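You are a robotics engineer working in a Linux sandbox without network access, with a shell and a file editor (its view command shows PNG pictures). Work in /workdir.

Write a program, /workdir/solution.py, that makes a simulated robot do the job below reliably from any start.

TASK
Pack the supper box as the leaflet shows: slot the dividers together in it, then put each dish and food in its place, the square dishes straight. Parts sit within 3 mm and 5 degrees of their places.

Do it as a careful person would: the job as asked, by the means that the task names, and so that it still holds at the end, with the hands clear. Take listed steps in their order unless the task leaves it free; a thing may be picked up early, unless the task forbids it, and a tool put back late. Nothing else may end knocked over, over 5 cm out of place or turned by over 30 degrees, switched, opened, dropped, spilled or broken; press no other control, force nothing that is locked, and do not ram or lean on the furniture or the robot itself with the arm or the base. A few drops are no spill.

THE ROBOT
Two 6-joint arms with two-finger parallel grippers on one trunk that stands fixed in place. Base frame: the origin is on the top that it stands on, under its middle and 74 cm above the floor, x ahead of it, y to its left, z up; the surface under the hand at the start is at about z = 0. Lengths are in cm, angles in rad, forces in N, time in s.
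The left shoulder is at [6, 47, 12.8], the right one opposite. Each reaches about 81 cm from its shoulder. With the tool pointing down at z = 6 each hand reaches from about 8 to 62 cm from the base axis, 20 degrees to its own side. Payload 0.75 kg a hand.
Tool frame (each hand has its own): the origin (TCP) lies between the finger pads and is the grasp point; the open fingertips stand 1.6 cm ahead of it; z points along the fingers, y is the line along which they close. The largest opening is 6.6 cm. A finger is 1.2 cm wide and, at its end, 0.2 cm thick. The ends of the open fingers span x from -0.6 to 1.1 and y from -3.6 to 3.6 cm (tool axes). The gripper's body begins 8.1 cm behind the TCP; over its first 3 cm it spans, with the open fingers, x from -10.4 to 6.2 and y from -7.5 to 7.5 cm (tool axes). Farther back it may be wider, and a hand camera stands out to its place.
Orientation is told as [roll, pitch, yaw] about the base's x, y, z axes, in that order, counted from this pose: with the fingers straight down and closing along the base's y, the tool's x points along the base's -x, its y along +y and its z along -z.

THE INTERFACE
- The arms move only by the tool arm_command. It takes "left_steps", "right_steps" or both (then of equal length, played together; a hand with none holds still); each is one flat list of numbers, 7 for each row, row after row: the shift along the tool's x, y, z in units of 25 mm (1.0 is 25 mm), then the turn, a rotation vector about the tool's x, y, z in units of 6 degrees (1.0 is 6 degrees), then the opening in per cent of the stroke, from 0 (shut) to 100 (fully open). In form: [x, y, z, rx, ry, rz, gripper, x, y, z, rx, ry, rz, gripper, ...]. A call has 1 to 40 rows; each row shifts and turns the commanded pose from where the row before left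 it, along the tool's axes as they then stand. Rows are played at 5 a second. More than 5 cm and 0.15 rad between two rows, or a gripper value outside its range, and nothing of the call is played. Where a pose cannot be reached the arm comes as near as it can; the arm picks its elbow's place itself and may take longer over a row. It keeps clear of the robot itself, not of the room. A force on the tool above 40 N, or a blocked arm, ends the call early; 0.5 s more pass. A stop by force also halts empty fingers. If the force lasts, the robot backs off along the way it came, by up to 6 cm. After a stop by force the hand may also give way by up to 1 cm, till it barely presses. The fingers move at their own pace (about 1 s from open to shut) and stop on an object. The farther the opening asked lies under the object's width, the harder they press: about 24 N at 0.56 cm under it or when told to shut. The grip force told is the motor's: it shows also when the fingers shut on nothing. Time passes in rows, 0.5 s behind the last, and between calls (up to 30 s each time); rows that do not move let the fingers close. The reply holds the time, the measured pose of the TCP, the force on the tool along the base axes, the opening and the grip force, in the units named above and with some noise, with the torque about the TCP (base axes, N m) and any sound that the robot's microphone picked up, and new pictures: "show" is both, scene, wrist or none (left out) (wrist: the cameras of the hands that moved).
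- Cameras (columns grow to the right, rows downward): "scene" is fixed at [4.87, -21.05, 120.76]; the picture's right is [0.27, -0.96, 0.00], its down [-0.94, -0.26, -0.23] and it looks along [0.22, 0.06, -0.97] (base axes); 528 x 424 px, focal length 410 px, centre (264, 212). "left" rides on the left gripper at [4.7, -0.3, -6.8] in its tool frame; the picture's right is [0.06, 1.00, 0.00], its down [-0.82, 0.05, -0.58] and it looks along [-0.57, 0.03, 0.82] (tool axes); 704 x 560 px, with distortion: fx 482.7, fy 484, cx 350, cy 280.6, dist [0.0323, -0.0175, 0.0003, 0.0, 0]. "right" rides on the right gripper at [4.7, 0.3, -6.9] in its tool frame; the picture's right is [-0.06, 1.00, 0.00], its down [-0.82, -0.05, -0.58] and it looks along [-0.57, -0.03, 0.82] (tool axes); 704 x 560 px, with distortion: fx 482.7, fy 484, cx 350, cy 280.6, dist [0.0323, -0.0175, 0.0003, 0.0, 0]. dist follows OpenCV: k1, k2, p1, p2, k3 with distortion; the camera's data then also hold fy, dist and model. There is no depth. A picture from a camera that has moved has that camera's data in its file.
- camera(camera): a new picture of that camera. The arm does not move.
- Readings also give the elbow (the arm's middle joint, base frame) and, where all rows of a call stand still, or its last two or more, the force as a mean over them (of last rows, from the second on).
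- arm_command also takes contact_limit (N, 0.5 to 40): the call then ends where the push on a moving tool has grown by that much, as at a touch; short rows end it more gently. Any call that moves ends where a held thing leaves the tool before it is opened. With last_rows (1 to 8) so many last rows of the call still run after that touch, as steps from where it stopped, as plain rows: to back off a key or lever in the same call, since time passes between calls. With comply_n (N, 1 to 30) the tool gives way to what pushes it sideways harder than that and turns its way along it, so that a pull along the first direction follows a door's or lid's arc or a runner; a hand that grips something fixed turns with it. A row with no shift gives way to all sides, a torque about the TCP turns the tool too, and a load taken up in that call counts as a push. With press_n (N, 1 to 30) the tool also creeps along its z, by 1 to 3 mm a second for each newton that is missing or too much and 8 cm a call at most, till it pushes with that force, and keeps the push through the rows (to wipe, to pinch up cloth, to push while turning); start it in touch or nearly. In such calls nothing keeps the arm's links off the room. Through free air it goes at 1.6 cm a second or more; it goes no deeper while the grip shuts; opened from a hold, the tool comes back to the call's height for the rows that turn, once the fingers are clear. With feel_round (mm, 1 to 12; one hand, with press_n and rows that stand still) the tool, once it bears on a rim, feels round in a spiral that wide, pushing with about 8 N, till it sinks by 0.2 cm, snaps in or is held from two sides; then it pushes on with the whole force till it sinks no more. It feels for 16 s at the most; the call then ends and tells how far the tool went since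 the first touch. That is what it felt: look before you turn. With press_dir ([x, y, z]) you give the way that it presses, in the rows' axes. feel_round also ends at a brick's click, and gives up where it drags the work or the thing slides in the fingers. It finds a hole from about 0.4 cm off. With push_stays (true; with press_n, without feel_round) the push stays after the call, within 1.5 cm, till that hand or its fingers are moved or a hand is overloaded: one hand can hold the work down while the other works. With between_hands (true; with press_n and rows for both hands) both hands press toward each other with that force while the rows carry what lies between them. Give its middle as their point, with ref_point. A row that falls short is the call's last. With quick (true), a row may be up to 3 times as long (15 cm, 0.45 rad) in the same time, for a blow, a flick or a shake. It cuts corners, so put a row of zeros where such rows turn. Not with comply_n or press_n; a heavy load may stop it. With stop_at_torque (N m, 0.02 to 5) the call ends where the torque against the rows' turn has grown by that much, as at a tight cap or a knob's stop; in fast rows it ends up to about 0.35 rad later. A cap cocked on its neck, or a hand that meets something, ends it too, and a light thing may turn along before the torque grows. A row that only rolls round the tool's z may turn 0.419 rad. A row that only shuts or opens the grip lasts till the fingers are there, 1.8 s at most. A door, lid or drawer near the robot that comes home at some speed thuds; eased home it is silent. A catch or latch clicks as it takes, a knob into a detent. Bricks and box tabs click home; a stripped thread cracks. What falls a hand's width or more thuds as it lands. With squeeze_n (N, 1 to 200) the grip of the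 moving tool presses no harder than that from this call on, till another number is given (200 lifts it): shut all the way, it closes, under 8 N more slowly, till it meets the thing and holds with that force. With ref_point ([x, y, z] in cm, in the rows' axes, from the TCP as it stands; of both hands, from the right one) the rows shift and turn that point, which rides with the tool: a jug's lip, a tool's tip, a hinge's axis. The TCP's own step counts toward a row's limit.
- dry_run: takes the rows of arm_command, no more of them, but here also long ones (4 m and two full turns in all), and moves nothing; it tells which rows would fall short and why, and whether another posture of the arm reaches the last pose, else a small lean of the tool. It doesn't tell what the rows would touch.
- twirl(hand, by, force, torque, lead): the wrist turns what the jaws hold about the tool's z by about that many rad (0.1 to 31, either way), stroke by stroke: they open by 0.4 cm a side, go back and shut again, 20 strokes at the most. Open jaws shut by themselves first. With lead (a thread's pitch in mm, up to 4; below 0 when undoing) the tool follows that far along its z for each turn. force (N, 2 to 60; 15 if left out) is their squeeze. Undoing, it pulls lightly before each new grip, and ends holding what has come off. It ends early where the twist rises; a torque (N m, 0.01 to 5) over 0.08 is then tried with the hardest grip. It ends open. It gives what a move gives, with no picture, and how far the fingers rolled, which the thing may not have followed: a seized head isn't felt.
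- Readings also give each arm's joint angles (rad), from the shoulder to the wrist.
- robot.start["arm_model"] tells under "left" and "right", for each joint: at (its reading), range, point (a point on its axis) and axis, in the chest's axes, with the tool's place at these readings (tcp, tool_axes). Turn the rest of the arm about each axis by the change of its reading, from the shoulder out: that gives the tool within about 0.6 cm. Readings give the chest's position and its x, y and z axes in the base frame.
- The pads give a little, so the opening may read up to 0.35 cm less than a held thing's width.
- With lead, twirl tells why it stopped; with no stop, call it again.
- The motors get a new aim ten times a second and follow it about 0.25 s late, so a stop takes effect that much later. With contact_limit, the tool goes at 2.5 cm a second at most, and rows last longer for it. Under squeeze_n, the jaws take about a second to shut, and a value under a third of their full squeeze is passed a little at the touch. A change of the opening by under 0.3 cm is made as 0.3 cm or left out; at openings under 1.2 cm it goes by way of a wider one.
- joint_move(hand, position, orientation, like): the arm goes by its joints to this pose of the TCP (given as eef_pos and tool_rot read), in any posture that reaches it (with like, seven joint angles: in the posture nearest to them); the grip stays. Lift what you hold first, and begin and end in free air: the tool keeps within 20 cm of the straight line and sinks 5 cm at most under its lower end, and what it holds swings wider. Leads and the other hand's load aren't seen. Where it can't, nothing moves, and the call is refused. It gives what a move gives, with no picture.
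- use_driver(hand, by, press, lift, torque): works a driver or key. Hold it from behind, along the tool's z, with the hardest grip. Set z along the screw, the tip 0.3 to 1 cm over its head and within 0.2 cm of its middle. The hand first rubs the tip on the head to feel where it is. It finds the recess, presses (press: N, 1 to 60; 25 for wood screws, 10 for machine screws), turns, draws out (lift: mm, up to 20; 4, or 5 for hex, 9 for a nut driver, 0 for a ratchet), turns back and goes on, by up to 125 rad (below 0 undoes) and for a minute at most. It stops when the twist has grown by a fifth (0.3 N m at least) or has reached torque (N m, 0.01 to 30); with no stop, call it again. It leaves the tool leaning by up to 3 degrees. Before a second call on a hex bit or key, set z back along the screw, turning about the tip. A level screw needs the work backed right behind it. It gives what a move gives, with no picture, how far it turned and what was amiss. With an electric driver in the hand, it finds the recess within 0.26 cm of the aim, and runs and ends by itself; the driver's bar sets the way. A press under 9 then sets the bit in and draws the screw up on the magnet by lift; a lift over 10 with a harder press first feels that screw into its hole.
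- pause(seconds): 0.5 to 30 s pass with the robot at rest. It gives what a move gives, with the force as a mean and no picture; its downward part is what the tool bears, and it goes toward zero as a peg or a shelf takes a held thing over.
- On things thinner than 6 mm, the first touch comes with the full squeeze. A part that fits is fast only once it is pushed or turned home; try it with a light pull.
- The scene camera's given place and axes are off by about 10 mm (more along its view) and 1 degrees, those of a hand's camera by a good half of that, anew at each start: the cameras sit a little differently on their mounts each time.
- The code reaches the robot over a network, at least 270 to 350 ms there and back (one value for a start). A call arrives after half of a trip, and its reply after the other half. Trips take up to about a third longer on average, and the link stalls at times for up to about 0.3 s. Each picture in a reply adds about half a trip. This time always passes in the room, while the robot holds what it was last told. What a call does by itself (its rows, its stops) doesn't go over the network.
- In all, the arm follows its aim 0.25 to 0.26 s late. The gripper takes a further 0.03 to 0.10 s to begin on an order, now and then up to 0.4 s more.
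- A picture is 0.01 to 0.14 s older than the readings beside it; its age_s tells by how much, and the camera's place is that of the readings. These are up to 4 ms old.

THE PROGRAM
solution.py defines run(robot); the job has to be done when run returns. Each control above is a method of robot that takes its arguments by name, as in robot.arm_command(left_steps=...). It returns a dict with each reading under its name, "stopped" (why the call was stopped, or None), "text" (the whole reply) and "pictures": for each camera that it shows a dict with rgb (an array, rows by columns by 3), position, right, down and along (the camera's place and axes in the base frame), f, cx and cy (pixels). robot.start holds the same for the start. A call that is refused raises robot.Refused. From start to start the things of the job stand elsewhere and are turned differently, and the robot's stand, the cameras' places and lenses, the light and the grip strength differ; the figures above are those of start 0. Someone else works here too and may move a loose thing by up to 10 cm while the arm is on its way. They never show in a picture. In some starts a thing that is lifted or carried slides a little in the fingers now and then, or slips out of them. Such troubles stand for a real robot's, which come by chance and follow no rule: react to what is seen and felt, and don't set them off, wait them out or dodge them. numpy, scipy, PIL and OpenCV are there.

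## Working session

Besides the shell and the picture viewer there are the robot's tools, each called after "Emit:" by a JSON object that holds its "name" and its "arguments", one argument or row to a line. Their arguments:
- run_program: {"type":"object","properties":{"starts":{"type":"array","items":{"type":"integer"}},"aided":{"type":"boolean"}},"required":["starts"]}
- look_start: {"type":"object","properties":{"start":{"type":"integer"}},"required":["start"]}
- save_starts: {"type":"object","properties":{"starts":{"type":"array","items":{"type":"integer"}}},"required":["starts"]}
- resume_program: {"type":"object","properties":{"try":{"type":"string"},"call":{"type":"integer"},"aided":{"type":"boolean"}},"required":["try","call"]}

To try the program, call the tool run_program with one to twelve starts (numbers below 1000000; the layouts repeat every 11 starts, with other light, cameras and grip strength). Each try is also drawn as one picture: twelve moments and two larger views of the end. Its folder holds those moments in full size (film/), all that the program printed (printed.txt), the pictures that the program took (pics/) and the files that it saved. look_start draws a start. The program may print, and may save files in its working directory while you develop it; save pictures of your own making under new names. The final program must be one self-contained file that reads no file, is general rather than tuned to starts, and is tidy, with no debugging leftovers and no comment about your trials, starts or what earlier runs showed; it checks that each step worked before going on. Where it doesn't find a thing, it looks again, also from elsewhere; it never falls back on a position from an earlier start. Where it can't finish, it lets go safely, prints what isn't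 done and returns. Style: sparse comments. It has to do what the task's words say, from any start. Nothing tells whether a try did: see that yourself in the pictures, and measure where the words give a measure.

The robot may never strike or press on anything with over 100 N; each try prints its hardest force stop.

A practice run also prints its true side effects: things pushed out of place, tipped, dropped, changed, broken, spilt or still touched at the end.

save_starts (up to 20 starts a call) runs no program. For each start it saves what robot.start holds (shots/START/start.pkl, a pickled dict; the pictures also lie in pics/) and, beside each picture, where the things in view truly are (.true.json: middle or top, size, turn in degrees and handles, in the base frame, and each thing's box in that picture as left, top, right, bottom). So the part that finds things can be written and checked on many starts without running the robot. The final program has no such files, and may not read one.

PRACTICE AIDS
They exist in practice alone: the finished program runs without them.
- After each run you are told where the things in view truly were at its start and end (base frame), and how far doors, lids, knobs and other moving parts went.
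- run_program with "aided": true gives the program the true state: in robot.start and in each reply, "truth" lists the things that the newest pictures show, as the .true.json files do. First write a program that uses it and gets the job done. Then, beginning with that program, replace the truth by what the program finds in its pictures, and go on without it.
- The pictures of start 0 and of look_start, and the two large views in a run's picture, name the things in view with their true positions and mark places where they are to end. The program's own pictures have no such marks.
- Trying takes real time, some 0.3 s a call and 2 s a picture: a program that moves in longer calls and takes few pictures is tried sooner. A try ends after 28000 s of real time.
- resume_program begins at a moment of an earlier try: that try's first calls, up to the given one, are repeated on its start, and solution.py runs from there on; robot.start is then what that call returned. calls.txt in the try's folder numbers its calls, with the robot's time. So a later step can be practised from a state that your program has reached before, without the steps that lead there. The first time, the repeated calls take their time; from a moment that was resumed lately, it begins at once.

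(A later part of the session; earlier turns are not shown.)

```bash
cd /workdir; cat src/30_view.py src/40_box.py
```

```text
# ---------------------------------------------------------------- pictures

BRIGHTER, LESS_RED = np.full(3, 1 / 3), np.array([-1.0, 1, 0])
MAP_CELL = 0.5
MAP = np.dstack(np.meshgrid(np.arange(-8, 78, MAP_CELL), np.arange(-78, 62, MAP_CELL), [0]))


@functools.lru_cache(60)
def tint(view, colour):
    """How well each pixel fits a range of hue, saturation, value and chroma, from 0 to 1."""
    smooth = cv2.GaussianBlur(view.rgb * np.float32(view.arm.gain), (0, 0), 1.2)
    hue, saturation, value = cv2.split(cv2.cvtColor(smooth, cv2.COLOR_RGB2HSV))
    fit, channels = 1, ((hue + 60) % 360 - 60, saturation, value, saturation * value)
    for channel, (low, high), soft in zip(channels, colour, (3, 0.08, 0.2, 0.12)):
        fit = fit * np.clip(0.5 + np.minimum(channel - low, high - channel) / soft, 0, 1)
    return fit


def project(lens, points):
    return points[..., :2] / np.maximum(points[..., 2:], 0.3) * lens.diagonal()[:2] + lens[:2, 2]


def sample(image, pixels):
    if not pixels.size:
        return np.zeros(pixels.shape[:2] + image.shape[2:])
    pixels = pixels.astype(np.float32)
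    return cv2.remap(image, pixels[..., 0], pixels[..., 1], cv2.INTER_LINEAR, borderMode=cv2.BORDER_REPLICATE)


def fill(mask, pixels, value=1):
    cv2.fillConvexPoly(mask, cv2.convexHull(np.clip(np.round(pixels), -9999, 9999).astype(np.int32)), value)


def draw_fingers(mask, lens, tool, opening):
    """Marks the fingers of a gripper whose tool frame is given in the camera's frame."""
    for side, depths in itertools.product((1, -1), ((0, 5.2), (5.2, 7.2))):
        fill(mask, project(lens, moved(tool, finger_points(opening, [side], depths))))


def finger_mask(arm, opening, margin):
    mask = np.zeros(arm.size[::-1], np.uint8)
    draw_fingers(mask, arm.lens, inverse(arm.mount), opening)
    mask[[0, -1]] = mask[:, [0, -1]] = 1
    return cv2.dilate(mask, np.ones((2 * margin + 1,) * 2, np.uint8))


def marked(mask, pixels):
    column, row = np.moveaxis(np.clip(pixels, 0, np.array(mask.shape[::-1]) - 1).astype(int), -1, 0)
    return mask[row, column] > 0


def view_weight(rays):
    """Higher for rays to a camera that is near and overhead."""
    return 40 * np.maximum(rays[..., 2], 0) / (rays ** 2).sum(-1) * np.minimum(40 / length(rays), 1)


def peak(values):
    """Where each row is highest, between its samples, and how high."""
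    rows, best = np.arange(len(values)), values[:, 1:-1].argmax(1) + 1
    before, top, after = (values[rows, best + k] for k in (-1, 0, 1))
    return best + np.clip((before - after) / np.minimum(2 * (before - 2 * top + after), -1e-9), -0.5, 0.5), top


def strokes(segments, spacing):
    """Points and directions along segments (start, end, colour weights of the edge)."""
    points, tangents, weights = [], [], []
    for start, end, weight in segments:
        run = np.subtract(end, start)
        count = int(length(run) / spacing) + 1
        points.append(start + (np.arange(count)[:, None] + 0.5) / count * run)
        tangents.append(np.tile(unit(run), (count, 1)))
        weights.append(np.tile(weight, (count, 1)))
    return np.vstack(points), np.vstack(tangents), np.vstack(weights)


@dataclass
class Matches:
    """Points of a model and the edges found for them in a picture."""
    lens: np.ndarray
    points: np.ndarray
    pixels: np.ndarray
    normals: np.ndarray
    sought: int

    def misses(self, pose):
        return ((project(self.lens, moved(pose, self.points)) - self.pixels) * self.normals).sum(1)


class View:
    """An undistorted picture of a hand camera."""

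    def __init__(self, arm, rgb):
        self.arm, self.joints, self.opening, self.lens = arm, arm.joints, arm.opening, arm.lens
        self.rgb = cv2.remap(rgb, *arm.undistortion, cv2.INTER_CUBIC, borderMode=cv2.BORDER_REPLICATE)
        self.correction = np.eye(4)
        self.hide()

    @property
    def camera(self):
        return self.correction @ self.arm.tool(self.joints) @ self.arm.mount

    def hide(self, other=None):
        """Masks the camera's own fingers and, if the other arm is given, both arms."""
        self.hidden = finger_mask(self.arm, self.opening, 6)
        if other:
            back, mask = inverse(self.camera), np.zeros_like(self.hidden)
            draw_fingers(mask, self.lens, back @ other.tool(), other.opening)
            centres, radii = (np.concatenate([theirs, own[-12:]])
                              for theirs, own in zip(other.balls(), self.arm.balls(self.joints)))
            for centre, radius in zip(moved(back, centres), radii):
                if radius and centre[2] > radius:
                    fill(mask, project(self.lens, centre + corners([1.7 * radius] * 3)))
            self.hidden |= cv2.dilate(mask, np.ones((9, 9), np.uint8))

    def pixels(self, points):
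        return project(self.lens, moved(inverse(self.camera), points))

    def sees(self, points):
        return ~marked(self.hidden, self.pixels(points)) & (moved(inverse(self.camera), points)[..., 2] > 3)

    def weight(self, points):
        return view_weight(self.camera[:3, 3] - points)

    def from_above(self, image, height):
        """The image laid on a level plane, and where that plane is seen."""
        points = MAP + [0, 0, height]
        seen = self.sees(points)
        return sample(np.float32(image), self.pixels(points)) * seen, seen

    def match(self, pose, points, tangents, reach, strength, masked=True):
        """Seeks edges across the outline of a model whose pose is given in the camera's frame.

        strength rates the places on lines that run outward across it; an edge rates over 1."""
        pixels = project(self.lens, moved(pose, points))
        along = unit(project(self.lens, moved(pose, points + 0.01 * tangents)) - pixels)
        normals = along[:, ::-1] * [1, -1]
        lines = pixels[:, None] + np.arange(-reach - 1.5, reach + 1.6, 0.5)[:, None] * normals[:, None]
        colours = np.mean([sample(self.rgb, lines + k * along[:, None]) for k in (-1.5, -0.5, 0.5, 1.5)], 0)
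        rating = strength(lines, colours)
        sought = (moved(pose, points)[:, 2] > 2) & (pixels > 5).all(1) & (pixels < np.subtract(self.arm.size, 6)).all(1)
        if masked:
            rating[marked(self.hidden, lines[:, 2:-2])] = 0
            sought &= ~marked(self.hidden, pixels)
        place, top = peak(rating)
        good = sought & (top > 1)
        found = pixels + (place[:, None] / 2 - reach - 0.5) * normals
        return Matches(self.lens, points[good], found[good], normals[good], sought.sum())

    def match_segments(self, pose, segments, spacing, reach, blocks=(), masked=True):
        """Matches straight edges (start, end, the colour weights that rise across it)."""
        outline = strokes(segments, spacing)
        points, tangents, weights = (part[~blocked(blocks, inverse(pose)[None, :3, 3], outline[0])] for part in outline)

        def strength(_, colours):
            signal = ((102 * (colours / 255) ** 2.2 if reach <= 6 else colours / 8) * weights[:, None]).sum(2)
            return signal[:, 4:] - signal[:, :-4]

        return self.match(pose, points, tangents, reach, strength, masked)


def refine(pose, spread, reaches, eyes, seek, play=0.0, frame=np.eye(4)):
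    """Fits a pose to edges. eyes are (view, camera pose), spread the prior's widths along the axes of frame.

    Each camera may be off by play. Returns the pose, the share of the sought points that lie
    on an edge, and the matches."""
    spread = np.maximum(np.r_[spread, np.tile([play, play, 2 * play], len(eyes) * (play > 0))], 1e-5)
    backs, values = [inverse(camera) for _, camera in eyes], np.zeros(len(spread))
    centre = shift(*(pose - frame)[:3, 3]) @ frame
    attitude = inverse(centre) @ pose

    def seen(v):
        trial = centre @ motion(v[:6]) @ attitude
        return [shift(*v[6 + 3 * k:9 + 3 * k]) @ back @ trial for k, back in enumerate(backs)]

    def misses(v):
        return np.concatenate([m.misses(at) for m, at in zip(matches, seen(v))])

    for reach in reaches:
        matches = [seek(view, at, reach) for (view, _), at in zip(eyes, seen(values))]
        values = robust_fit(misses, values, spread, max(reach / 4, 0.8), 4)
    share = (np.abs(misses(values)) < 1.4).sum() / max(sum(m.sought for m in matches), 20)
    return centre @ motion(values[:6]) @ attitude, share, matches


def rectangles(chart, size, rim, steps, count):
    """The level poses at which a rectangle is most filled, and its surround least, in a chart."""
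    radius = int((length(np.array(size)) / 2 + rim) / MAP_CELL)
    points = np.dstack(np.meshgrid(*[np.arange(-radius, radius + 1) * MAP_CELL] * 2))
    scores = []
    for yaw in np.arange(steps) * np.pi / steps:
        beyond = (np.abs(points @ turn(Z, yaw)[:2, :2]) - np.array(size) / 2).max(2)
        inside, around = beyond < 0, (beyond > rim / 3) & (beyond < rim)
        kernel = np.float32(inside / inside.sum() - around / around.sum())
        scores.append(cv2.filter2D(np.float32(chart), -1, kernel, borderType=cv2.BORDER_CONSTANT))
    best, poses = np.max(scores, 0), []
    for _ in range(count):
        row, column = np.unravel_index(best.argmax(), best.shape)
        poses.append(flat(*MAP[row, column, :2], np.argmax([score[row, column] for score in scores]) * np.pi / steps))
        best[(np.abs(moved(inverse(poses[-1]), MAP)[..., :2]) < np.array(size) / 2 + rim).all(2)] = -9
    return poses

# ---------------------------------------------------------------- box and calibration

BOX_INSIDE, BOX_HEIGHT, BOX_FLOOR, SLOT_TOP = (27.0, 18.0), 4.4, 0.6, 4.2
SLOT_DEPTH = SLOT_TOP - BOX_FLOOR
BOX_RIM = grid(np.linspace(-13.5, 13.5, 7), (-9, 9), [BOX_HEIGHT])
BOX_RIM = np.vstack([BOX_RIM, grid((-13.5, 13.5), np.linspace(-4.5, 4.5, 3), [BOX_HEIGHT])])
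BOX_WALLS = [wall for way in (1, -1) for wall in (block(13.8 * way, 0, 2.2, 0.3, 9.6, 2.2),
                                                   block(0, 9.3 * way, 2.2, 14.1, 0.3, 2.2))]
TABLE_COLOUR = np.array([1, 0.733, 0.48])
ERROR_SPREAD = np.r_[np.array([1, 1, 1, 3, 3, 3]) * DEG, [0.5] * 3, [0.5 * DEG] * 3, [0.6] * 3, [0.8 * DEG] * 3]


def match_box(view, pose, reach, blocks=(), divided=False):
    """The red-to-black edges of the rim and the dividers and, close up, the rim against the table."""
    eye, segments = inverse(pose)[:3, 3], []
    for side in range(4):
        spin = turn(Z, side * np.pi / 2)
        far, wide = (13.51, 9.0) if side % 2 == 0 else (9.0, 13.51)
        out = spin[:3, 0] @ eye
        lines = [(far + 0.03, 4.38, LESS_RED) if out > far else (far, 4.29, LESS_RED)]
        if reach < 10 and out < far + 0.5:
            lines.append((far + 0.585, 4.38, BRIGHTER))
        if divided:
            lines += [(x - 0.3, SLOT_TOP, LESS_RED) for x in ((0,) if side % 2 else (-4.6, 4.6)) if out > x]
        segments += [(*moved(spin, np.array([[x, wide - 0.5, z], [x, 0.5 - wide, z]])), tone) for x, z, tone in lines]
    return view.match_segments(pose, segments, 0.6 if length(eye) > 22 else 0.3, reach, blocks)


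def spot_box(views):
    chart = max((view.from_above(view.rgb[..., 0] > 2.0 * view.rgb[..., 1] + 10, BOX_HEIGHT)[0] for view in views),
                key=np.sum)
    return rectangles(chart, BOX_INSIDE, 3, 60, 1)[0] if chart.sum() > 500 else None


def match_fingers(view, pose, reach):
    segments = []
    for side in (1, -1):
        chain = (np.array([[-2.13, 0.45, -4.55], [-0.51, 0, 0], [0.5, 0, 0], [0.5, 0.168, 0], [1.0, 1.3, -2.55]])
                 + [0, view.opening / 2, 0]) * [1, side, 1]
        for start, end in (chain[0:2], chain[1:3], chain[3:5]):
            start, end = start + 0.12 * unit(end - start), end + 0.12 * unit(start - end)
            segments.append((start, end, BRIGHTER) if side > 0 else (end, start, BRIGHTER))
    return view.match_segments(pose, segments, 0.1, reach, masked=False)


def measure_fingers(views):
    """Matches the outline of the open fingers in the mean of pictures with various backgrounds."""
    arm = views[0].arm
    blend = View(arm, views[0].rgb)
    blend.rgb, blend.opening = np.mean([view.rgb for view in views], 0, np.float32), views[0].opening
    pose, share, matches = refine(np.eye(4), ERROR_SPREAD[12:] * [1, 1, 1, 2, 2, 2], (70, 45, 25, 12, 6, 3, 3),
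                                  [(blend, arm.given_mount)], match_fingers)
    if share < 0.6:
        raise Trouble(f'the {arm.name} camera does not show its fingers')
    arm.set_errors(np.r_[arm.errors[:12], offset(pose, np.eye(4))])
    return matches[0]


def adjust(arms, box, sightings, fingers):
    """Finds the arms' errors and the box's pose that explain all sightings (view, matches) of the rim."""
    spread = np.r_[np.tile(ERROR_SPREAD, len(arms)), 20, 20, 1]

    def misses(values):
        for arm, errors in zip(arms, values[:-3].reshape(-1, 18)):
            arm.set_errors(errors)
        pose = box @ flat(*values[-3:])
        return np.concatenate([matches.misses(inverse(view.camera) @ pose) for view, matches in sightings]
                              + [fingers[arm].misses(inverse(arm.mount)) for arm in arms])

    values = np.concatenate([arm.errors for arm in arms] + [np.zeros(3)])
    for tolerance in (30, 6, 1.5):
        values = robust_fit(misses, values, spread, tolerance, 3)
    misses(values)
    return box @ flat(*values[-3:])


def sight_box(view, box):
    """Matches the rim in one picture without trusting the camera's pose."""
    spread, eyes = [4, 4, 4, 0.1, 0.1, 0.1], [(view, view.camera)]
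    for fresh in (False, True):
        start = spot_box([view]) if fresh else box
        if start is not None:
            start = start @ turn(Z, np.pi * (start[:2, 0] @ box[:2, 0] < 0))
            _, share, matches = refine(start, spread, (45, 25, 12, 6, 3, 3), eyes, match_box)
            if share > 0.8 and len(matches[0].points) > 90:
                return view, matches[0]
    return None


def balance(views):
    """Sets a camera's colour gains so that the table has its usual colour."""
    points = grid(np.arange(5, 55, 2), np.arange(-55, 50, 2), [0])
    colours = 1.0 + np.vstack([sample(view.rgb, view.pixels(points[view.sees(points)])[None])[0]
                               for view in views if view.sees(points).any()])
    views[0].arm.gain = TABLE_COLOUR / (np.median(colours[:, 1]) * np.median(colours / colours[:, 1:2], 0))
```

```bash
cd /workdir; cat src/50_things.py
```

```text
# ---------------------------------------------------------------- things

ANY = (-999, 999)
BLUE, GREEN, YELLOW = ((205, 270), (0.2, 2), ANY), ((52, 160), (0.2, 2), ANY), ((37, 60), (0.5, 2), (0.6, 9))
WHITE, PINK, RED = (ANY, (-1, 0.24), (0.6, 9)), ((-40, 16), (0.09, 0.42), (0.7, 9)), ((-20, 4), (0.4, 2), ANY)
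ORANGE, OCHRE = ((13, 24.5), (0.42, 2), (0.85, 9)), ((32.5, 41), (0.44, 0.75), (0.7, 9))
BROWN, CREAM, BLACK = ((12, 28), (0.25, 2), (0.25, 0.95)), ((34, 46), (0.2, 0.5), (0.85, 9)), (ANY, ANY, (-1, 0.48))
UMBER, PAPER, GLOSS = ((0, 50), ANY, (0, 0.75)), (ANY, (-1, 0.13), (0.7, 9)), (ANY, ANY, ANY, (-1, 0.25))


def lathe(*profile):
    """A round body from its radii at some heights."""
    angles = np.arange(40) * np.pi / 20
    return np.vstack([np.c_[r * np.cos(angles), r * np.sin(angles), np.full(40, z)] for r, z in profile])


def square(*profile):
    return np.vstack([grid((-r, r), (-r, r), [z]) for r, z in profile])


def pillow(size, radius=0.0):
    ball = unit(grid(*[(0, 0.41, 1)] * 3)[1:]) * radius + np.array(size) / 2 - radius
    return np.unique(np.vstack([ball * signs for signs in corners((2, 2, 2))]), axis=0) + [0, 0, size[2] / 2]


class Kind:
    """A shape of convex, coloured parts, with its origin in the middle of its bounds.

    It looks the same after a turn by period degrees, and may lie in one of the falls (attitude, odds)."""

    def __init__(self, name, period, falls, parts, marks=(), walls=0, floors=(0, 1.2), screens=(), sheen=None):
        self.name, self.period, self.floors, self.sheen = name, period * DEG, floors, sheen
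        self.rests = [(np.eye(4), 1), *falls]
        self.size = np.ptp(np.vstack([part for part, _ in parts]), axis=0)
        self.parts = [(part - [0, 0, self.size[2] / 2], colour) for part, colour in [*parts, *marks]]
        self.solids, self.screens = len(parts), list(screens)
        self.points = np.vstack([part for part, _ in self.parts])
        self.radius = length(self.points).max()
        x, y, z = self.size / 2
        self.hull = grid(np.linspace(-x, x, int(x) + 2), (-y, y), (-z, z))
        self.blocks = [block(0, 0, 0, x, y, z) if period else block(0, 0, 0, x, z)]
        if walls:
            self.blocks = [(turn(Z, k * 2 * np.pi / walls) @ shift(x - 0.16), np.array([0.16, x * np.tan(np.pi / walls), z]))
                           for k in range(walls)]

    def foot(self, pose):
        return moved(pose, self.points)[:, 2].min()

    def resting(self, pose, floor):
        return shift(z=floor - self.foot(pose)) @ pose

    def outline(self, pose, count, blocks=(), marks=True):
        """Points, tangents and part numbers of the edges that a camera sees of the shape at this pose."""
        parts = [part for part, _ in self.parts[:None if marks else self.solids]]
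        spacing = 2 * np.pi * min(self.radius, 7) / length(pose[:3, 3]) / count
        pieces, fronts = [], []
        for k in np.argsort([length(moved(pose, part).mean(0)) for part in parts]):
            pixels = np.float32(project(np.eye(3), moved(pose, parts[k])) * 500)
            ring = parts[k][cv2.convexHull(pixels, returnPoints=False)[:, 0]]
            runs, rays = np.roll(ring, -1, 0) - ring, unit(moved(pose, ring))
            planes = np.cross(rays, np.roll(rays, -1, 0))
            ends = np.cumsum(length(planes))
            places = np.arange(spacing / 2, ends[-1], spacing)
            side = np.searchsorted(ends, places)
            points = ring[side] + runs[side] * (1 - (ends[side] - places) / length(planes)[side])[:, None]
            seen = ~blocked([*blocks, *carried(pose, self.screens)], np.zeros((1, 3)), moved(pose, points))
            for front in fronts:
                seen &= (unit(moved(pose, points)) @ front.T).min(1) < -0.005
            fronts.append(unit(planes))
            pieces.append((points[seen], unit(runs[side])[seen], np.full(seen.sum(), k)))
        return map(np.concatenate, zip(*pieces))

    def tints(self, view, pixels, parts):
        """How well the pixels, a row for each point, have the colour of that point's part."""
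        fit = np.zeros(pixels.shape[:2], np.float32)
        for k in np.unique(parts):
            fit[parts == k] = sample(tint(view, self.sheen or self.parts[k][1]), pixels[parts == k])
        return fit

    def match(self, view, pose, reach, blocks=()):
        points, tangents, parts = self.outline(pose, 40 + 12 * min(self.radius, 7), blocks)

        def strength(lines, colours):
            step, outward = colours[:, 4:] - colours[:, :-4], 2.5 * (lines[:, 2:3] - lines[:, :1])
            inside, outside = (self.tints(view, lines[:, 2:-2] + way * outward, parts) for way in (-1, 1))
            rise = np.sqrt(length(2 * step - step.mean(2, keepdims=True)) / 7)
            return rise * (1 + (inside - outside) * (0.8 if reach > 3 else 0.3))

        return view.match(pose, points, tangents, reach, strength)

    def sides(self, view, pose, steps, width, blocks, marks):
        """Colour fit just inside and just outside the outline for each shift, where it is seen, and the parts."""
        back = inverse(view.camera)
        count = (20 + 3 * min(self.radius, 7)) * np.clip(0.3 / width, 0.5, 2)
        points, tangents, parts = self.outline(back @ pose, count, carried(back, blocks), marks)
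        points, tangents = moved(back @ pose, points), tangents @ (back @ pose)[:3, :3].T
        pixels = project(view.lens, points[:, None] + steps @ back[:3, :3].T)
        outward = (unit(np.cross(tangents, points))[:, :2] * width * view.lens[0, 0] / points[:, 2:])[:, None]
        seen = ~marked(view.hidden, pixels) & (points[:, 2:] > 2)
        return self.tints(view, pixels - outward, parts), self.tints(view, pixels + outward, parts), seen, parts

    def contrast(self, views, pose, steps, width=0.3, blocks=(), fees=0.0):
        """How well the right colours end at the outline, at the best shift of the pose, and that pose."""
        total, count = 0, 0
        for view in views:
            inside, outside, seen, _ = self.sides(view, pose, steps, width, blocks, False)
            total, count = total + ((inside - outside) * seen).sum(0), count + np.maximum(seen.sum(0), 0.7 * len(seen))
        scores = total / np.maximum(count, 1) - fees
        return scores.max(), shift(*steps[scores.argmax()]) @ pose

    def colouring(self, views, pose, blocks=()):
        """How well the parts show their colours."""
        samples = [self.sides(view, pose, np.zeros((1, 3)), 0.13, blocks, True) for view in views]
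        inside, _, seen, parts = map(np.concatenate, zip(*samples))
        inside, parts = inside[seen], parts[seen[:, 0]]
        return np.mean([min(1, 2 * inside[parts == k].mean()) for k in np.unique(parts)] or [0])

    def fit(self, views, pose, spread, reaches, blocks=(), play=0.04, frame=np.eye(4)):
        """Returns the fitted pose and the share of the outline that lies on edges."""
        screens = {view: carried(inverse(view.camera), blocks) for view in views}
        return refine(pose, spread, reaches, [(view, view.camera) for view in views],
                      lambda view, at, reach: self.match(view, at, reach, screens[view]), play, frame)[:2]

    def fit_strip(self, views, pose, across, blocks=(), play=0.02):
        """Fits a divider: first its long edges, then its ends, which are easily taken for the box's rim."""
        spread = [0.01, across, 0.6, 0.001, 0.08, across / 12]
        pose, _ = self.fit(views, pose, spread, (25, 12, 6, 3), blocks, play, level(pose))
        slips = np.linspace(-2, 2, 41)
        _, pose = self.contrast(views, pose, slips[:, None] * pose[:3, 0], 0.15, blocks, 0.012 * slips ** 2)
        return self.fit(views, pose, [0.1, 0.1, 0.2, 0.001, 0.02, 0.01], (5, 3, 3), blocks, play, level(pose))

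    def confirm(self, views, pose, blocks):
        """Fits the shape at rest close to a pose; returns a score up to 1 and the pose."""
        pose, share = self.fit(views, pose, [1, 1, 0.06, 0.01, 0.01, 0.3], (9, 5, 3, 3), blocks)
        if 0.3 < share < 0.8 and len(views) > 1:
            loose = [1, 1, 0.6] + [0.8 / self.radius] * 3
            leaning, better = self.fit(views, pose, loose, (9, 9, 5, 3, 3), blocks)
            pose, share = (leaning, better - 0.12) if better - 0.12 > share else (pose, share)
        contrast, _ = self.contrast(views, pose, np.zeros((1, 3)), blocks=blocks)
        _, odds = max(self.rests, key=lambda rest: np.abs(rest[0][2, :2]) @ np.abs(pose[2, :2]) + rest[0][2, 2] * pose[2, 2])
        return odds * share * self.colouring(views, pose, blocks) * min(1, 0.4 + 1.5 * contrast), pose

    def align(self, views, near, attitude, floor, blocks):
        """The best contrast and pose at rest in an attitude, about a level pose."""
        stages = [(np.arange(0, max(self.period if abs(attitude[2, 2]) > 0.5 else 2 * np.pi, 0.02) - 0.01, 15 * DEG), 2, 2)]
        if self.radius > 6:
            stages = [(np.array([-3, 0, 3]) * DEG, 7, 5), (np.arange(-2, 3) * DEG, 2, 1)]
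        for yaws, along, across in stages:
            steps = grid(np.linspace(-along, along, 17), np.arange(-across, across + 0.1, 0.25), [0]) @ near[:3, :3].T
            poses = [self.resting(near @ turn(Z, yaw) @ attitude, floor) for yaw in yaws]
            contrast, pose = max((self.contrast(views, pose, steps, blocks=blocks) for pose in poses), key=first)
            near = flat(*pose[:2, 3], heading(pose))
        return contrast, pose

    def seek(self, views, near, blocks=(), floors=None):
        """The best score and pose of the shape at rest about a level pose."""
        best = 0, None
        for (attitude, odds), floor in itertools.product(self.rests, floors or self.floors):
            contrast, pose = self.align(views, near, attitude, floor, blocks) if best[0] < odds else (0, None)
            if contrast > 0.1:
                best = max(best, self.confirm(views, pose, blocks), key=first)
        return best

    def spot(self, views, blocks, count, within=True):
        """Scores and poses at the likeliest places in a part of the map, the best first."""
        height, found = self.size[2] * 0.6 + min(self.floors), []
        for colour, part in {colour: part for part, colour in self.parts[self.solids - 1::-1]}.items():
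            charts, seen = map(np.array, zip(*[view.from_above(tint(view, colour), height) for view in views]))
            weights = np.array([view.weight(MAP) for view in views]) * seen
            chart = (charts * weights).sum(0) / (weights.sum(0) + 0.1) * within
            chart[distance_to(blocks, MAP[..., None, :] + [0, 0, 1.5]) < 0] = 0
            extent = np.ptp(part, axis=0)[:2]
            size = np.maximum(0.8 * extent, extent - 1.2) + 0.4
            for near in rectangles(chart, size, 1.8, 1 if self.radius < 6 else 45, count):
                chosen = best_views(views, moved(near, corners(self.size * [0.7, 0.7, 0])) + [0, 0, height], blocks)
                for yaw in (0, np.pi)[:1 + (self.period > 4)] if chosen else ():
                    found.append(self.seek(chosen, near @ turn(Z, yaw), blocks))
        return sorted([pair for pair in found if pair[0]], key=first, reverse=True)


def best_views(views, points, blocks, count=3):
    worth = [view.weight(points).mean() * (view.sees(points) & ~blocked(blocks, view.camera[None, :3, 3], points)).mean() ** 3
             for view in views]
    return [views[k] for k in np.argsort(worth)[::-1][:count] if worth[k] > 0.15 * max(worth)]


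def dish(name, colour, rim):
    return Kind(name, 90, [(ON_SIDE, 0.6), (UPSIDE_DOWN, 0.65)], [(square((2.45, 0), (2.84, 1.78)), colour)],
                [(square((2.81, 1.79)), rim), (square((2.58, 1.8)), colour)], walls=4)


ON_SIDE, ON_END, UPSIDE_DOWN = turn(X, np.pi / 2), turn(Y, np.pi / 2), turn(X, np.pi)
WHITE_DISH, GREEN_DISH = dish('white dish', WHITE, BLUE), dish('green dish', GREEN, UMBER)
BOWL = Kind('blue bowl', 0, [(ON_SIDE, 0.7), (UPSIDE_DOWN, 0.8)],
            [(lathe((1.98, 0), (2.41, 0.44), (2.79, 2.45), (2.74, 2.5)), BLUE)], walls=8)
RADISH = Kind('radish', 0, [(ON_SIDE, 0.95)], [(lathe((1.52, 0), (1.75, 0.26), (1.75, 2.84), (1.52, 3.1)), OCHRE)])
SALMON = Kind('salmon', 180, [(ON_SIDE, 0.85), (ON_END, 0.85)], [(pillow((4.02, 2.63, 2.3), 0.45), ORANGE)])
OMELETTE = Kind('omelette', 180, [(ON_SIDE, 0.85), (ON_END, 0.85)], [(pillow((3.8, 2.8, 2.42), 0.53), YELLOW)])
RICE = Kind('rice cake', 0, [(ON_SIDE, 0.8), (UPSIDE_DOWN, 0.7)],
            [(lathe((2.53, 0), (2.69, 0.34), (2.69, 2.63), (2.54, 2.89)), WHITE),
             (lathe((0.28, 2.85), (0.66, 3.03), (0.81, 3.31), (0.66, 3.59), (0.28, 3.78)), RED)])
POT = Kind('soy pot', 0, [(ON_SIDE, 0.95)],
           [(lathe((1.51, 0), (1.87, 0.38), (1.87, 3.18), (1.7, 3.68)), BROWN),
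            (lathe((1.78, 3.68), (1.78, 4.1)), CREAM), (lathe((0.27, 4.1), (0.5, 4.92)), BROWN)])
SWEET = Kind('bean sweet', 0, [(UPSIDE_DOWN, 0.8)],
             [(lathe((1.8, 0), (2.39, 0.45), (2.43, 1.1), (2.27, 1.9), (1.66, 2.6), (0.8, 2.98), (0.1, 3.1)), PINK)])
LONG_DIVIDER, SHORT_DIVIDER = (
    Kind(name, 180, [(ON_SIDE, 0.9)], [(pillow((span, 0.6, 3.6)), BLACK)], floors=(0, 0.6), sheen=GLOSS)
    for name, span in (('long divider', 26.8), ('short divider', 17.8)))

RACK_SLOTS = ((LONG_DIVIDER, 4.45), (SHORT_DIVIDER, 0), (SHORT_DIVIDER, -4.45))
RACK = block(0, 0, -1.6, 7.5, 6.1, 0.8)
FULL_RACK = Kind('rack', 360, [], [(pillow(kind.size) + [0, y, 0], BLACK) for kind, y in RACK_SLOTS],
                 floors=(0.6,), screens=[RACK])
BOARD = Kind('board', 180, [], [(pillow((25, 17, 1.2), 0.2), CREAM)], floors=(0,))
LEAFLET = Kind('leaflet', 360, [], [(np.array([[x, y, z] for x in (-21, 21) for y, z in ((-9.6, 0), (4.3, 26.2))]), PAPER)])
LEAFLET_STAND = [(shift(y=-2.65) @ turn(X, 62 * DEG) @ shift(z=-2), np.array([21.2, 15, 2.1])), block(0, 4, -3, 21.2, 6, 10)]


def spot_leaflet(views):
    """The pose of the leaflet, which faces the robot from the far side, and the share of its outline seen."""
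    pose = shift(65, -5, 13.3)
    for reach in ((15, 36), (7.5, 7.5)):
        steps = grid(*[np.arange(-far, far + 1, 1.5) for far in reach], [0])
        _, pose = max((LEAFLET.contrast(views, flat(*pose[:2, 3], yaw * DEG, 13.3), steps, 1.2)
                       for yaw in range(-115, -64, 5)), key=first)
    views = sorted(views, key=lambda view: -LEAFLET.contrast([view], pose, np.zeros((1, 3)), 1.2)[0])[:5]
    return LEAFLET.fit(views, pose, [2, 2, 0, 0, 0, 0.1], (25, 12, 6, 3), play=0.1)
```

```bash
cd /workdir; cat src/60_motion.py; cat dev/harness.py; cat w/tplan.py; cat dev/off.py dev/ed.py dev/build.sh
```

```text
# ---------------------------------------------------------------- moving and looking

TRAVEL_HEIGHT = 7.0
POLE = [block(0, 0, 60, 2.5, 60), block(0, 0, 2, 5, 2.5)]
BEHIND_POLE = [block(-10, 0, 60, 10, 4, 60)]
STANDS = [part for y in (47, -47) for part in (block(6, y, 8, 5.5, 8), block(6, y, 1, 9.7, 1.5))]
BACK_OF_TABLE = [block(66, 0, 14, 17, 90, 14)]
PANTRY_CORNERS = [block(74, 52, 5, 10, 20, 5), block(74, -62, 10, 10, 21, 10.5)]
TABLE = grid(np.arange(2, 72, 4), np.arange(-70, 54, 4), [1.5])


class Cell:
    """The two arms and what stands in their way."""

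    def __init__(self, robot):
        self.arms = [Arm(robot, 'left'), Arm(robot, 'right')]
        self.random = np.random.default_rng(0)
        self.furniture = BACK_OF_TABLE
        self.box = None

    def other(self, arm):
        return self.arms[arm is self.arms[0]]

    def nearer(self, point):
        return sorted(self.arms, key=lambda arm: length(arm.shoulder[:3, 3] - point))

    def leeway(self, centres, radii):
        return np.minimum(distance_to(self.furniture + POLE + BEHIND_POLE, centres, radii),
                          distance_to(STANDS, centres[..., :-6, :], radii[:-6]))

    def room(self, arm, joints, floor=TRAVEL_HEIGHT, mate=None):
        """How far the arm is, at these joints, from the floor level, the furniture and the other arm."""
        centres, radii = arm.balls(joints)
        room = self.leeway(centres, radii) - 1.4
        others, sizes = self.other(arm).balls(mate)
        squares = ((centres ** 2).sum(-1)[..., None] + (others ** 2).sum(-1)[..., None, :]
                   - 2 * centres @ np.swapaxes(others, -1, -2))
        room = np.minimum(room, (np.sqrt(np.abs(squares)) - radii[:, None] - sizes).min((-1, -2)) - 2)
        return np.minimum(room, (centres[..., 2] - radii).min(-1) - floor)

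    def route(self, arm, goal):
        """Joint positions that lead to goal through free air, or None."""
        def folded(joints, share):
            return joints + share * (PARKED - joints) * [0, 1, 1, 1, 1, 0]

        start = arm.joints
        needed = max(min(0, self.room(arm, np.array([start, goal])).min() - 0.2), -1.3)
        middle = (start + goal) / 2
        ways = [[]] + [[folded(middle, share)] for share in (0.15, 0.3, 0.6)]
        ways += [[folded(start, share), folded(goal, share)] for share in (0.2, 0.5, 1)]
        for near in ([middle], [folded(start, 0.3), folded(goal, 0.3)]):
            ways += list(near + self.random.normal(0, 0.45, (60, len(near), 6)) * [1, 0.6, 0.6, 1, 1, 2])
        for way in ways:
            stops = [start, *way, goal]
            joints = np.vstack([np.linspace(a, b, int(np.abs(b - a).max() / 0.06) + 4)[1:]
                                for a, b in zip(stops, stops[1:])])
            if all(map(within_limits, way)) and outreach(joints).min() > 6 and self.room(arm, joints).min() > needed:
                return stops[1:]
        return None

    def travel(self, arm, goal):
        way = self.route(arm, goal)
        if way is None and self.park(self.other(arm)):
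            way = self.route(arm, goal)
        if way is None:
            raise Trouble(f'the {arm.name} arm has no free way')
        arm.follow(way, 2.5 if arm.held else 4.0)

    def park(self, arm):
        """Folds an empty arm away; tells whether it moved."""
        way = None if arm.held or np.abs(arm.joints - PARKED).max() < 0.1 else self.route(arm, PARKED)
        if way:
            arm.follow(way, 4.0)
        return bool(way)

    def viewpoints(self, arm, points, distance, elevation, blocks=(), count=1500, targets=None):
        """Random joint positions that aim the camera at the targets, with the points that each sees."""
        targets = points.mean(0)[None] if targets is None else targets
        azimuth, roll = self.random.uniform(-np.pi, np.pi, (2, count))
        cameras = turn(Z, azimuth) @ turn(Y, np.pi / 2 + self.random.uniform(*elevation, count) * DEG) @ turn(Z, roll)
        cameras[:, :3, 3] = (self.random.choice(targets, count)
                             - self.random.uniform(*distance, (count, 1)) * cameras[:, :3, 2])
        cameras = cameras @ turn(X, -self.random.uniform(0.02, 0.25, count))
        joints = arm.solve(cameras @ inverse(arm.mount))
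        good = within_limits(joints) & (distance_to(STANDS, moved(cameras @ inverse(arm.mount), GRIPPER[:, :3])) > 9)
        joints, cameras = joints[good], cameras[good]
        seen = ~marked(finger_mask(arm, FULL_OPENING, 20), project(arm.lens, moved(inverse(cameras), points)))
        eyes = cameras[:, None, :3, 3]
        seen &= ~blocked([*blocks, *POLE], eyes, points[None])
        centres, radii = self.other(arm).balls()
        for centre, radius in zip(centres[radii > 0], radii[radii > 0]):
            part = np.clip(((centre - eyes) * (points - eyes)).sum(2) / ((points - eyes) ** 2).sum(2), 0, 1)
            seen &= length(eyes + part[..., None] * (points - eyes) - centre) > radius + 0.5
        return joints, cameras, seen

    def snap(self, arm):
        view = arm.picture()
        view.hide(self.other(arm))
        return view

    def visit(self, arm, joints, costs):
        """Takes a picture from the cheapest of the joint positions that can be reached."""
        order = np.argsort(costs)[:150]
        order = order[np.isfinite(costs[order])]
        for k in order[self.room(arm, joints[order]) > 0.5][:4] if len(order) else ():
            way = self.route(arm, joints[k])
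            if way:
                arm.jaws = FULL_OPENING
                try:
                    arm.follow(way, 4.0)
                    return self.snap(arm)
                except Trouble as trouble:
                    print(f'Looking round: {trouble}.')
        return None

    def look(self, arm, points, distance, elevation, blocks=(), unlike=None, axis=np.zeros(3)):
        """Takes a picture of the points, from another side (of axis) than the view unlike; None if it cannot."""
        joints, cameras, seen = self.viewpoints(arm, points, distance, elevation, [*blocks, *self.furniture])
        rays, across = cameras[:, :3, 3] - points.mean(0), np.eye(3) - np.outer(axis, axis)
        costs = 10 * (1 - seen.mean(1)) + 0.25 * length(joints - arm.joints) + 0.06 * length(rays)
        if unlike:
            costs += 4 * np.maximum(unit(rays @ across) @ unit((unlike.camera[:3, 3] - points.mean(0)) @ across), 0.3)
        return self.visit(arm, joints, np.where(seen.mean(1) > 0.4, costs, np.inf))

    def survey(self, count, views=()):
        """Adds pictures from high up, count for each arm, of the parts of the table seen least."""
        views = list(views)
        for arm in self.arms:
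            self.park(self.other(arm))
            side = TABLE[TABLE[:, 1] * np.sign(arm.shoulder[1, 3]) > -12]
            for _ in range(count):
                joints, cameras, seen = self.viewpoints(arm, side, (38, 56), (50, 90), count=3000, targets=side)
                lack = np.maximum(1 - sum(view.weight(side) * view.sees(side) for view in views), 0.05)
                gain = np.minimum(view_weight(cameras[:, None, :3, 3] - side) * seen, lack).sum(1)
                views += filter(None, [self.visit(arm, joints, 2 * length(joints - arm.joints) - gain)])
        return views

    def calibration_poses(self, arm, count):
        """Views of the box that differ as much as can be, in a short order."""
        joints, _, seen = self.viewpoints(arm, moved(self.box, BOX_RIM), (24, 48), (38, 90), self.furniture, 5000)
        joints = joints[np.argsort(-seen.mean(1))[:max((seen.mean(1) > 0.7).sum(), 60)][:400]]
        joints = joints[self.room(arm, joints) > 3]
        if len(joints) < count:
            raise Trouble(f'the {arm.name} arm cannot look at the box')
        scaled = joints * [3, 1.5, 1.5, 1, 1, 0.6]
        chosen = [0]
        while len(chosen) < count:
            chosen.append(length(scaled[:, None] - scaled[chosen]).min(1).argmax())
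        poses, rest = [arm.joints], list(joints[chosen])
        while rest:
            poses.append(rest.pop(length(np.array(rest) - poses[-1]).argmin()))
        return poses[1:]

    def calibrate(self):
        """Calibrates both arms on the box and returns the pictures taken, or None if they do not agree."""
        for arm in self.arms:
            arm.set_errors(np.zeros(18))
        views, sightings = self.survey(3), []
        fingers = {arm: measure_fingers([view for view in views if view.arm is arm]) for arm in self.arms}
        self.box = spot_box(views)
        if self.box is None:
            return None
        for arm in self.arms[::-1]:
            self.park(self.other(arm))
            own = []
            for joints in self.calibration_poses(arm, 10):
                for view in filter(None, [self.visit(arm, joints[None], np.zeros(1))]):
                    views.append(view)
                    own += filter(None, [sight_box(view, self.box)])
                    self.box = adjust([arm], self.box, own, fingers) if own else self.box
            if len(own) < 6:
                return None
            sightings += own
            fingers[arm] = measure_fingers([view for view in views if view.arm is arm])
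            balance([view for view in views if view.arm is arm])
        self.box = adjust(self.arms, self.box, sightings, fingers)
        misfits = [np.median(np.abs(matches.misses(inverse(view.camera) @ self.box))) for view, matches in sightings]
        note('calibrated', self.box, len(sightings), max(misfits))
        return views if sorted(misfits)[-2] < 2 else None
"""dev wrapper: logging, overlays, checkpoints"""
import sys,os,pickle,time,traceback,glob
sys.path.insert(0,'/workdir/dev')
import sol; from sol import *
from rec import Rec,Replay,load,unpack,End
import show
from mont import mont
np.set_printoptions(precision=2,suppress=True,linewidth=250)
NAMES={BOWL:"little blue bowl",WHITE_DISH:"square white dish",GREEN_DISH:"square green dish",RADISH:"simmered radish round",SALMON:"grilled salmon piece",OMELETTE:"rolled omelette slice",RICE:"moulded rice cake",POT:"lidded soy pot",SWEET:"pink bean sweet",LONG_DIVIDER:'long divider',SHORT_DIVIDER:'short divider'}
ARM=('errors','aim','sag','way','jaws','hold','width','gain')
def state(p):
    return dict(arms=[{**{k:getattr(a,k) for k in ARM},'held':a.held and p.things.index(a.held)} for a in p.arms],things=[{k:v for k,v in vars(t).items() if k in('pose','sure','tries','done')} for t in p.things],
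                rest={k:v for k,v in vars(p).items() if k not in('arms','things')})
def restore(p,S):
    for a,d in zip(p.arms,S['arms']):
        for k in ARM: setattr(a,k,d[k])
        a.set_errors(d['errors']); a.held=None if d['held'] is None else p.things[d['held']]
    for t,d in zip(p.things,S['things']): vars(t).update(d if isinstance(d,dict) else dict(pose=d[0],sure=d[1]))
    vars(p).update(S['rest'])
def overlay(v,kind,pose):
    im=show.base(v); p=inverse(v.camera)@pose
    try:
        P,_,_=kind.outline(p,90); show.dots(im,project(v.lens,moved(p,P)),(255,255,0))
    except Exception: pass
    return im
class Log:
    def __init__(s,robot,base=0,pics=True):
        s.r=robot; s.f=open('log.txt','w'); s.base=base; s.p=None; s.t0=time.time(); s.k=0; s.pics=pics; os.makedirs('ov',exist_ok=True); os.makedirs('ck',exist_ok=True)
    def fmt(s,a):
        if isinstance(a,(View,Packer)): return ''
        if isinstance(a,Thing): return a.kind.name
        if isinstance(a,Kind): return a.name
        if isinstance(a,(float,np.floating)): return '%.2f'%a
        if isinstance(a,(list,tuple)): return ' '.join(s.fmt(b) for b in a)
        if isinstance(a,np.ndarray) and a.shape==(4,4): return '<%.2f %.2f %.2f y%.1f t%.1f>'%(*a[:3,3],heading(a)/DEG,lean(a)/DEG)
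        if isinstance(a,np.ndarray): return ' '.join(str(a).split())
        return str(a)
    def truth(s,kind,pose):
        s.d=None; T=[t for t in s.r.last.get('truth') or [] if t['name']==NAMES.get(kind)]; B=s.r.truth.get('lacquer supper box')
        if not T or not B or s.p.box is None: return ''
        tb=flat(*B['centre'][:2],B['yaw']*DEG); tb=tb@turn(Z,np.pi*(tb[:2,0]@s.p.box[:2,0]<0)); M=s.p.box@inverse(tb)
        t=min(T,key=lambda t:length(moved(M,np.array([t['centre']]))[0]-pose[:3,3])); tp=M@flat(*t['centre'][:2],t['yaw']*DEG,t['centre'][2]); per=kind.period/DEG
        s.d=level(pose)[:3,:3].T@(tp-pose)[:3,3]
        return ' TRUE d%s y%.1f t%d'%(s.fmt(level(pose)[:3,:3].T@(tp-pose)[:3,3]),((heading(tp)-heading(pose))/DEG+per/2)%per-per/2 if per else 0,t['tilt'])
    def __call__(s,tag,*a):
        n=s.base+s.r.n; line=s.fmt(a)
        kind=next((x for x in a if isinstance(x,Kind)),None); pose=next((x for x in a if isinstance(x,np.ndarray) and x.shape==(4,4)),None)
        views=[v for x in a for v in (x if isinstance(x,list) else [x]) if isinstance(v,View)]
        if kind and pose is not None:
            line+=s.truth(kind,pose)
            if views and s.pics: mont([show.text(overlay(v,kind,pose),'%d %s'%(n,tag)) for v in views],'ov/%03d_%s.jpg'%(n,tag),len(views))
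        if tag=='step': pickle.dump(state(a[0]),open('ck/%d.pkl'%n,'wb'))
        s.f.write('%d t%.0f r%.0f %s %s\n'%(n,s.r.last['time_s'],time.time()-s.t0,tag,' '.join(line.split()))); s.f.flush()
class Abort(BaseException): pass
def go(robot,resume=None,body=None,record=True,troubles=6,cheat=False):
    robot=Rec(robot) if record else robot; log=Log(robot,resume[1] if resume else 0); sol.note=log
    left=[troubles]
    def pr(*a):
        log('PRINT',*a); print(*a); left[0]-=1
        if left[0]<0: raise Abort()
    sol.print=pr
    init=Packer.__init__
    def hooked(p,r):
        log.p=p
        if resume:
            now=r.start; r.start=pickle.load(open('/workdir/runs/%s/start.pkl'%resume[0],'rb')); init(p,r)
            restore(p,pickle.load(open('/workdir/runs/%s/ck/%d.pkl'%resume,'rb')))
            for a in p.arms: a.read(now)
        else: init(p,r)
        pickle.dump(r.start,open('start.pkl','wb'))
    Packer.__init__=hooked
    if cheat:
        watch=Packer.watch
        def cheated(p,arm,*a):
            out=watch(p,arm,*a); pose=arm.tool()@arm.hold; log.truth(arm.held.kind,pose)
            if log.d is not None and abs(log.d[0])>.25: log('CHEAT',log.d); arm.hold=arm.hold@shift(log.d[0])
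            return out
        Packer.watch=cheated
    if resume: Packer.take_stock=lambda p:None
    try: body(Packer(robot)) if body else sol.run(robot)
    except Abort: log('ABORT')
    except Exception: log('CRASH',traceback.format_exc()); print(traceback.format_exc()[-600:])
    finally: Packer.__init__=init
def auto(robot,cands):
    for name,n in cands:
        r=load('/workdir/runs/%s/rec.pkl'%name); base=int(open('/workdir/runs/%s/log.txt'%name).readline().split()[0]) if 'calibrated' not in open('/workdir/runs/%s/log.txt'%name).read() else 0
        if n-base<len(r) and all(np.abs(np.subtract(r[n-base][2][h+'_eef_pos'],robot.start[h+'_eef_pos'])).max()<.5 for h in('left','right')): return name,n
    raise SystemExit('no match')
exec(open('/workdir/dev/data.py').read())
import pickle
NAMES={v:k for k,v in KINDS.items()}; NAMES.update({LONG_DIVIDER:'long divider',SHORT_DIVIDER:'short divider'})
for st in map(int,sys.argv[1:]):
    class R: start=pickle.load(open(f'/workdir/shots/{st}/start.pkl','rb'))
    D=pickle.load(open(sorted(glob.glob(f'/workdir/runs/*_start{st}/views.pkl'))[-1],'rb')); T=D['things']; c=Packer(R); c.box=D['box']
    for a,e in zip(c.arms,D['errors']): a.set_errors(e); a.joints=PARKED
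    c.box=min(c.box,c.box@turn(Z,np.pi),key=c.awkwardness)
    P=lambda t:flat(*t['centre'][:2],t['yaw']*DEG,t['centre'][2])@(turn(Y,np.pi/2) if t['tilt']>60 else np.eye(4))
    L=[t for t in T if t['name']=='leaflet'][0]
    c.furniture=carried(P(L),[(shift(y=-2.65) @ turn(X, 62 * DEG) @ shift(z=-2), np.array([21.2, 15, 2.1])),block(0, 4, -3, 21.2, 6, 10)])+PANTRY_CORNERS
    c.fixtures=carried(P([t for t in T if t['name']=='food board'][0]),BOARD.blocks)+carried(shift(z=1.6)@P([t for t in T if t['name']=='divider rack'][0]),[RACK])
    used=[]
    for th in c.things:
        t=[t for t in sorted(T,key=lambda t:-t['centre'][0]) if t['name']==NAMES[th.kind] and not any(t is u for u in used)][0]; used.append(t); th.pose=P(t); th.sure=True
    s=''; t0=time.time()
    for th in c.things:
        s+=' | '+th.kind.name[:6]
        try:
          for it in range(5):
            if not any(a.held for a in c.arms):
                arm,grip,w,op=c.choose(th); arm.held,arm.hold,arm.width,arm.opening=th,inverse(grip),w,w; s+=' %s%d'%(arm.name[0].upper(),round(lean(grip@UPSIDE_DOWN)/DEG))
                if th.divider: s+='@%.0f'%abs(grip[0,3])
                if op-w<.8: s+='(o%.1f)'%(op-w)
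            places=c.box@th.place@th.spins; costs,gaps=c.effort(arm,th.drop@places@inverse(arm.hold),arm.width,th); b=costs.argmin()
            if costs[b]<c.onward(th)[1]+1 and not (th.divider and abs(inverse(arm.hold)[0,3])>3): s+=' c%.1f'%costs[b]+(' g%.2f'%gaps[b] if gaps[b]<.3 else ''); th.pose=places[b]; arm.held=None; break
            spot=None if th.divider else c.relay(arm)
            if spot: th.pose=spot[0]; arm.held=None; s+=' T(%.0f,%.0f)'%tuple(th.pose[:2,3])
            else:
                q,grip,w=c.meeting(arm); arm.held=None; arm=c.other(arm); arm.held,arm.hold,arm.width,arm.opening=th,inverse(grip),w,w; s+=' H%d@%.0f'%(round(lean(grip@UPSIDE_DOWN)/DEG),abs(grip[0,3]))
        except Trouble as e:
            s+=' !!'+str(e)
            for a in c.arms: a.held=None
            th.pose=c.box@th.place
    print(st,'%.0fs'%(time.time()-t0),s,flush=True)
"""offline: rebuild a Packer at a checkpoint of a run"""
import sys,os,pickle,glob,time
os.environ['OMP_NUM_THREADS']='1'
sys.path.insert(0,'/workdir/dev')
import harness,sol,show
from sol import *
from rec import load,unpack
from mont import mont
class Run:
    def __init__(s,name):
        s.dir=glob.glob('/workdir/runs/%s*'%name)[0]; s.L=load(s.dir+'/rec.pkl')
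        n=int(open(s.dir+'/log.txt').readline().split()[0]); s.base=n if 'calibrated' not in open(s.dir+'/log.txt').read() else 0
        s.cks=sorted(int(os.path.basename(f)[:-4]) for f in glob.glob(s.dir+'/ck/*.pkl'))
    def reply(s,n): return unpack(s.L[n-s.base][2])
    def packer(s,n):
        class R: start=pickle.load(open(s.dir+'/start.pkl','rb'))
        p=Packer(R); harness.restore(p,pickle.load(open(s.dir+'/ck/%d.pkl'%max([k for k in s.cks if k<=n] or s.cks[:1]),'rb')))
        for a in p.arms: a.read(s.L[n-s.base][2])
        return p
    def view(s,p,n):
        r=s.reply(n); name=list(r['pictures'])[0]; arm=p.arms[name=='right']
        for a in p.arms: a.read(r)
        v=View(arm,r['pictures'][name]['rgb']); v.hide(p.other(arm)); v.n=n; v.truth=r.get('truth'); return v
    def shots(s,n,count): return [k for k in range(s.base+1,n+1) if s.L[k-s.base][2]['pictures']][-count:]
def sub(f,a,b):
    import glob
    f=glob.glob('/workdir/src/%s*'%f)[0]; s=open(f).read(); assert s.count(a)==1,(f,a,s.count(a)); open(f,'w').write(s.replace(a,b))

def cut(f,a,b,new):
    import glob
    s=open(glob.glob('/workdir/src/%s*'%f)[0]).read(); i=s.index(a); j=s.index(b,i) if b else len(s); sub(f,s[i:j],new)
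#!/bin/sh
cd /workdir; cat src/*.py > dev/sol.py
cat >> dev/sol.py <<'F'


def note(*a):
    pass
F
```

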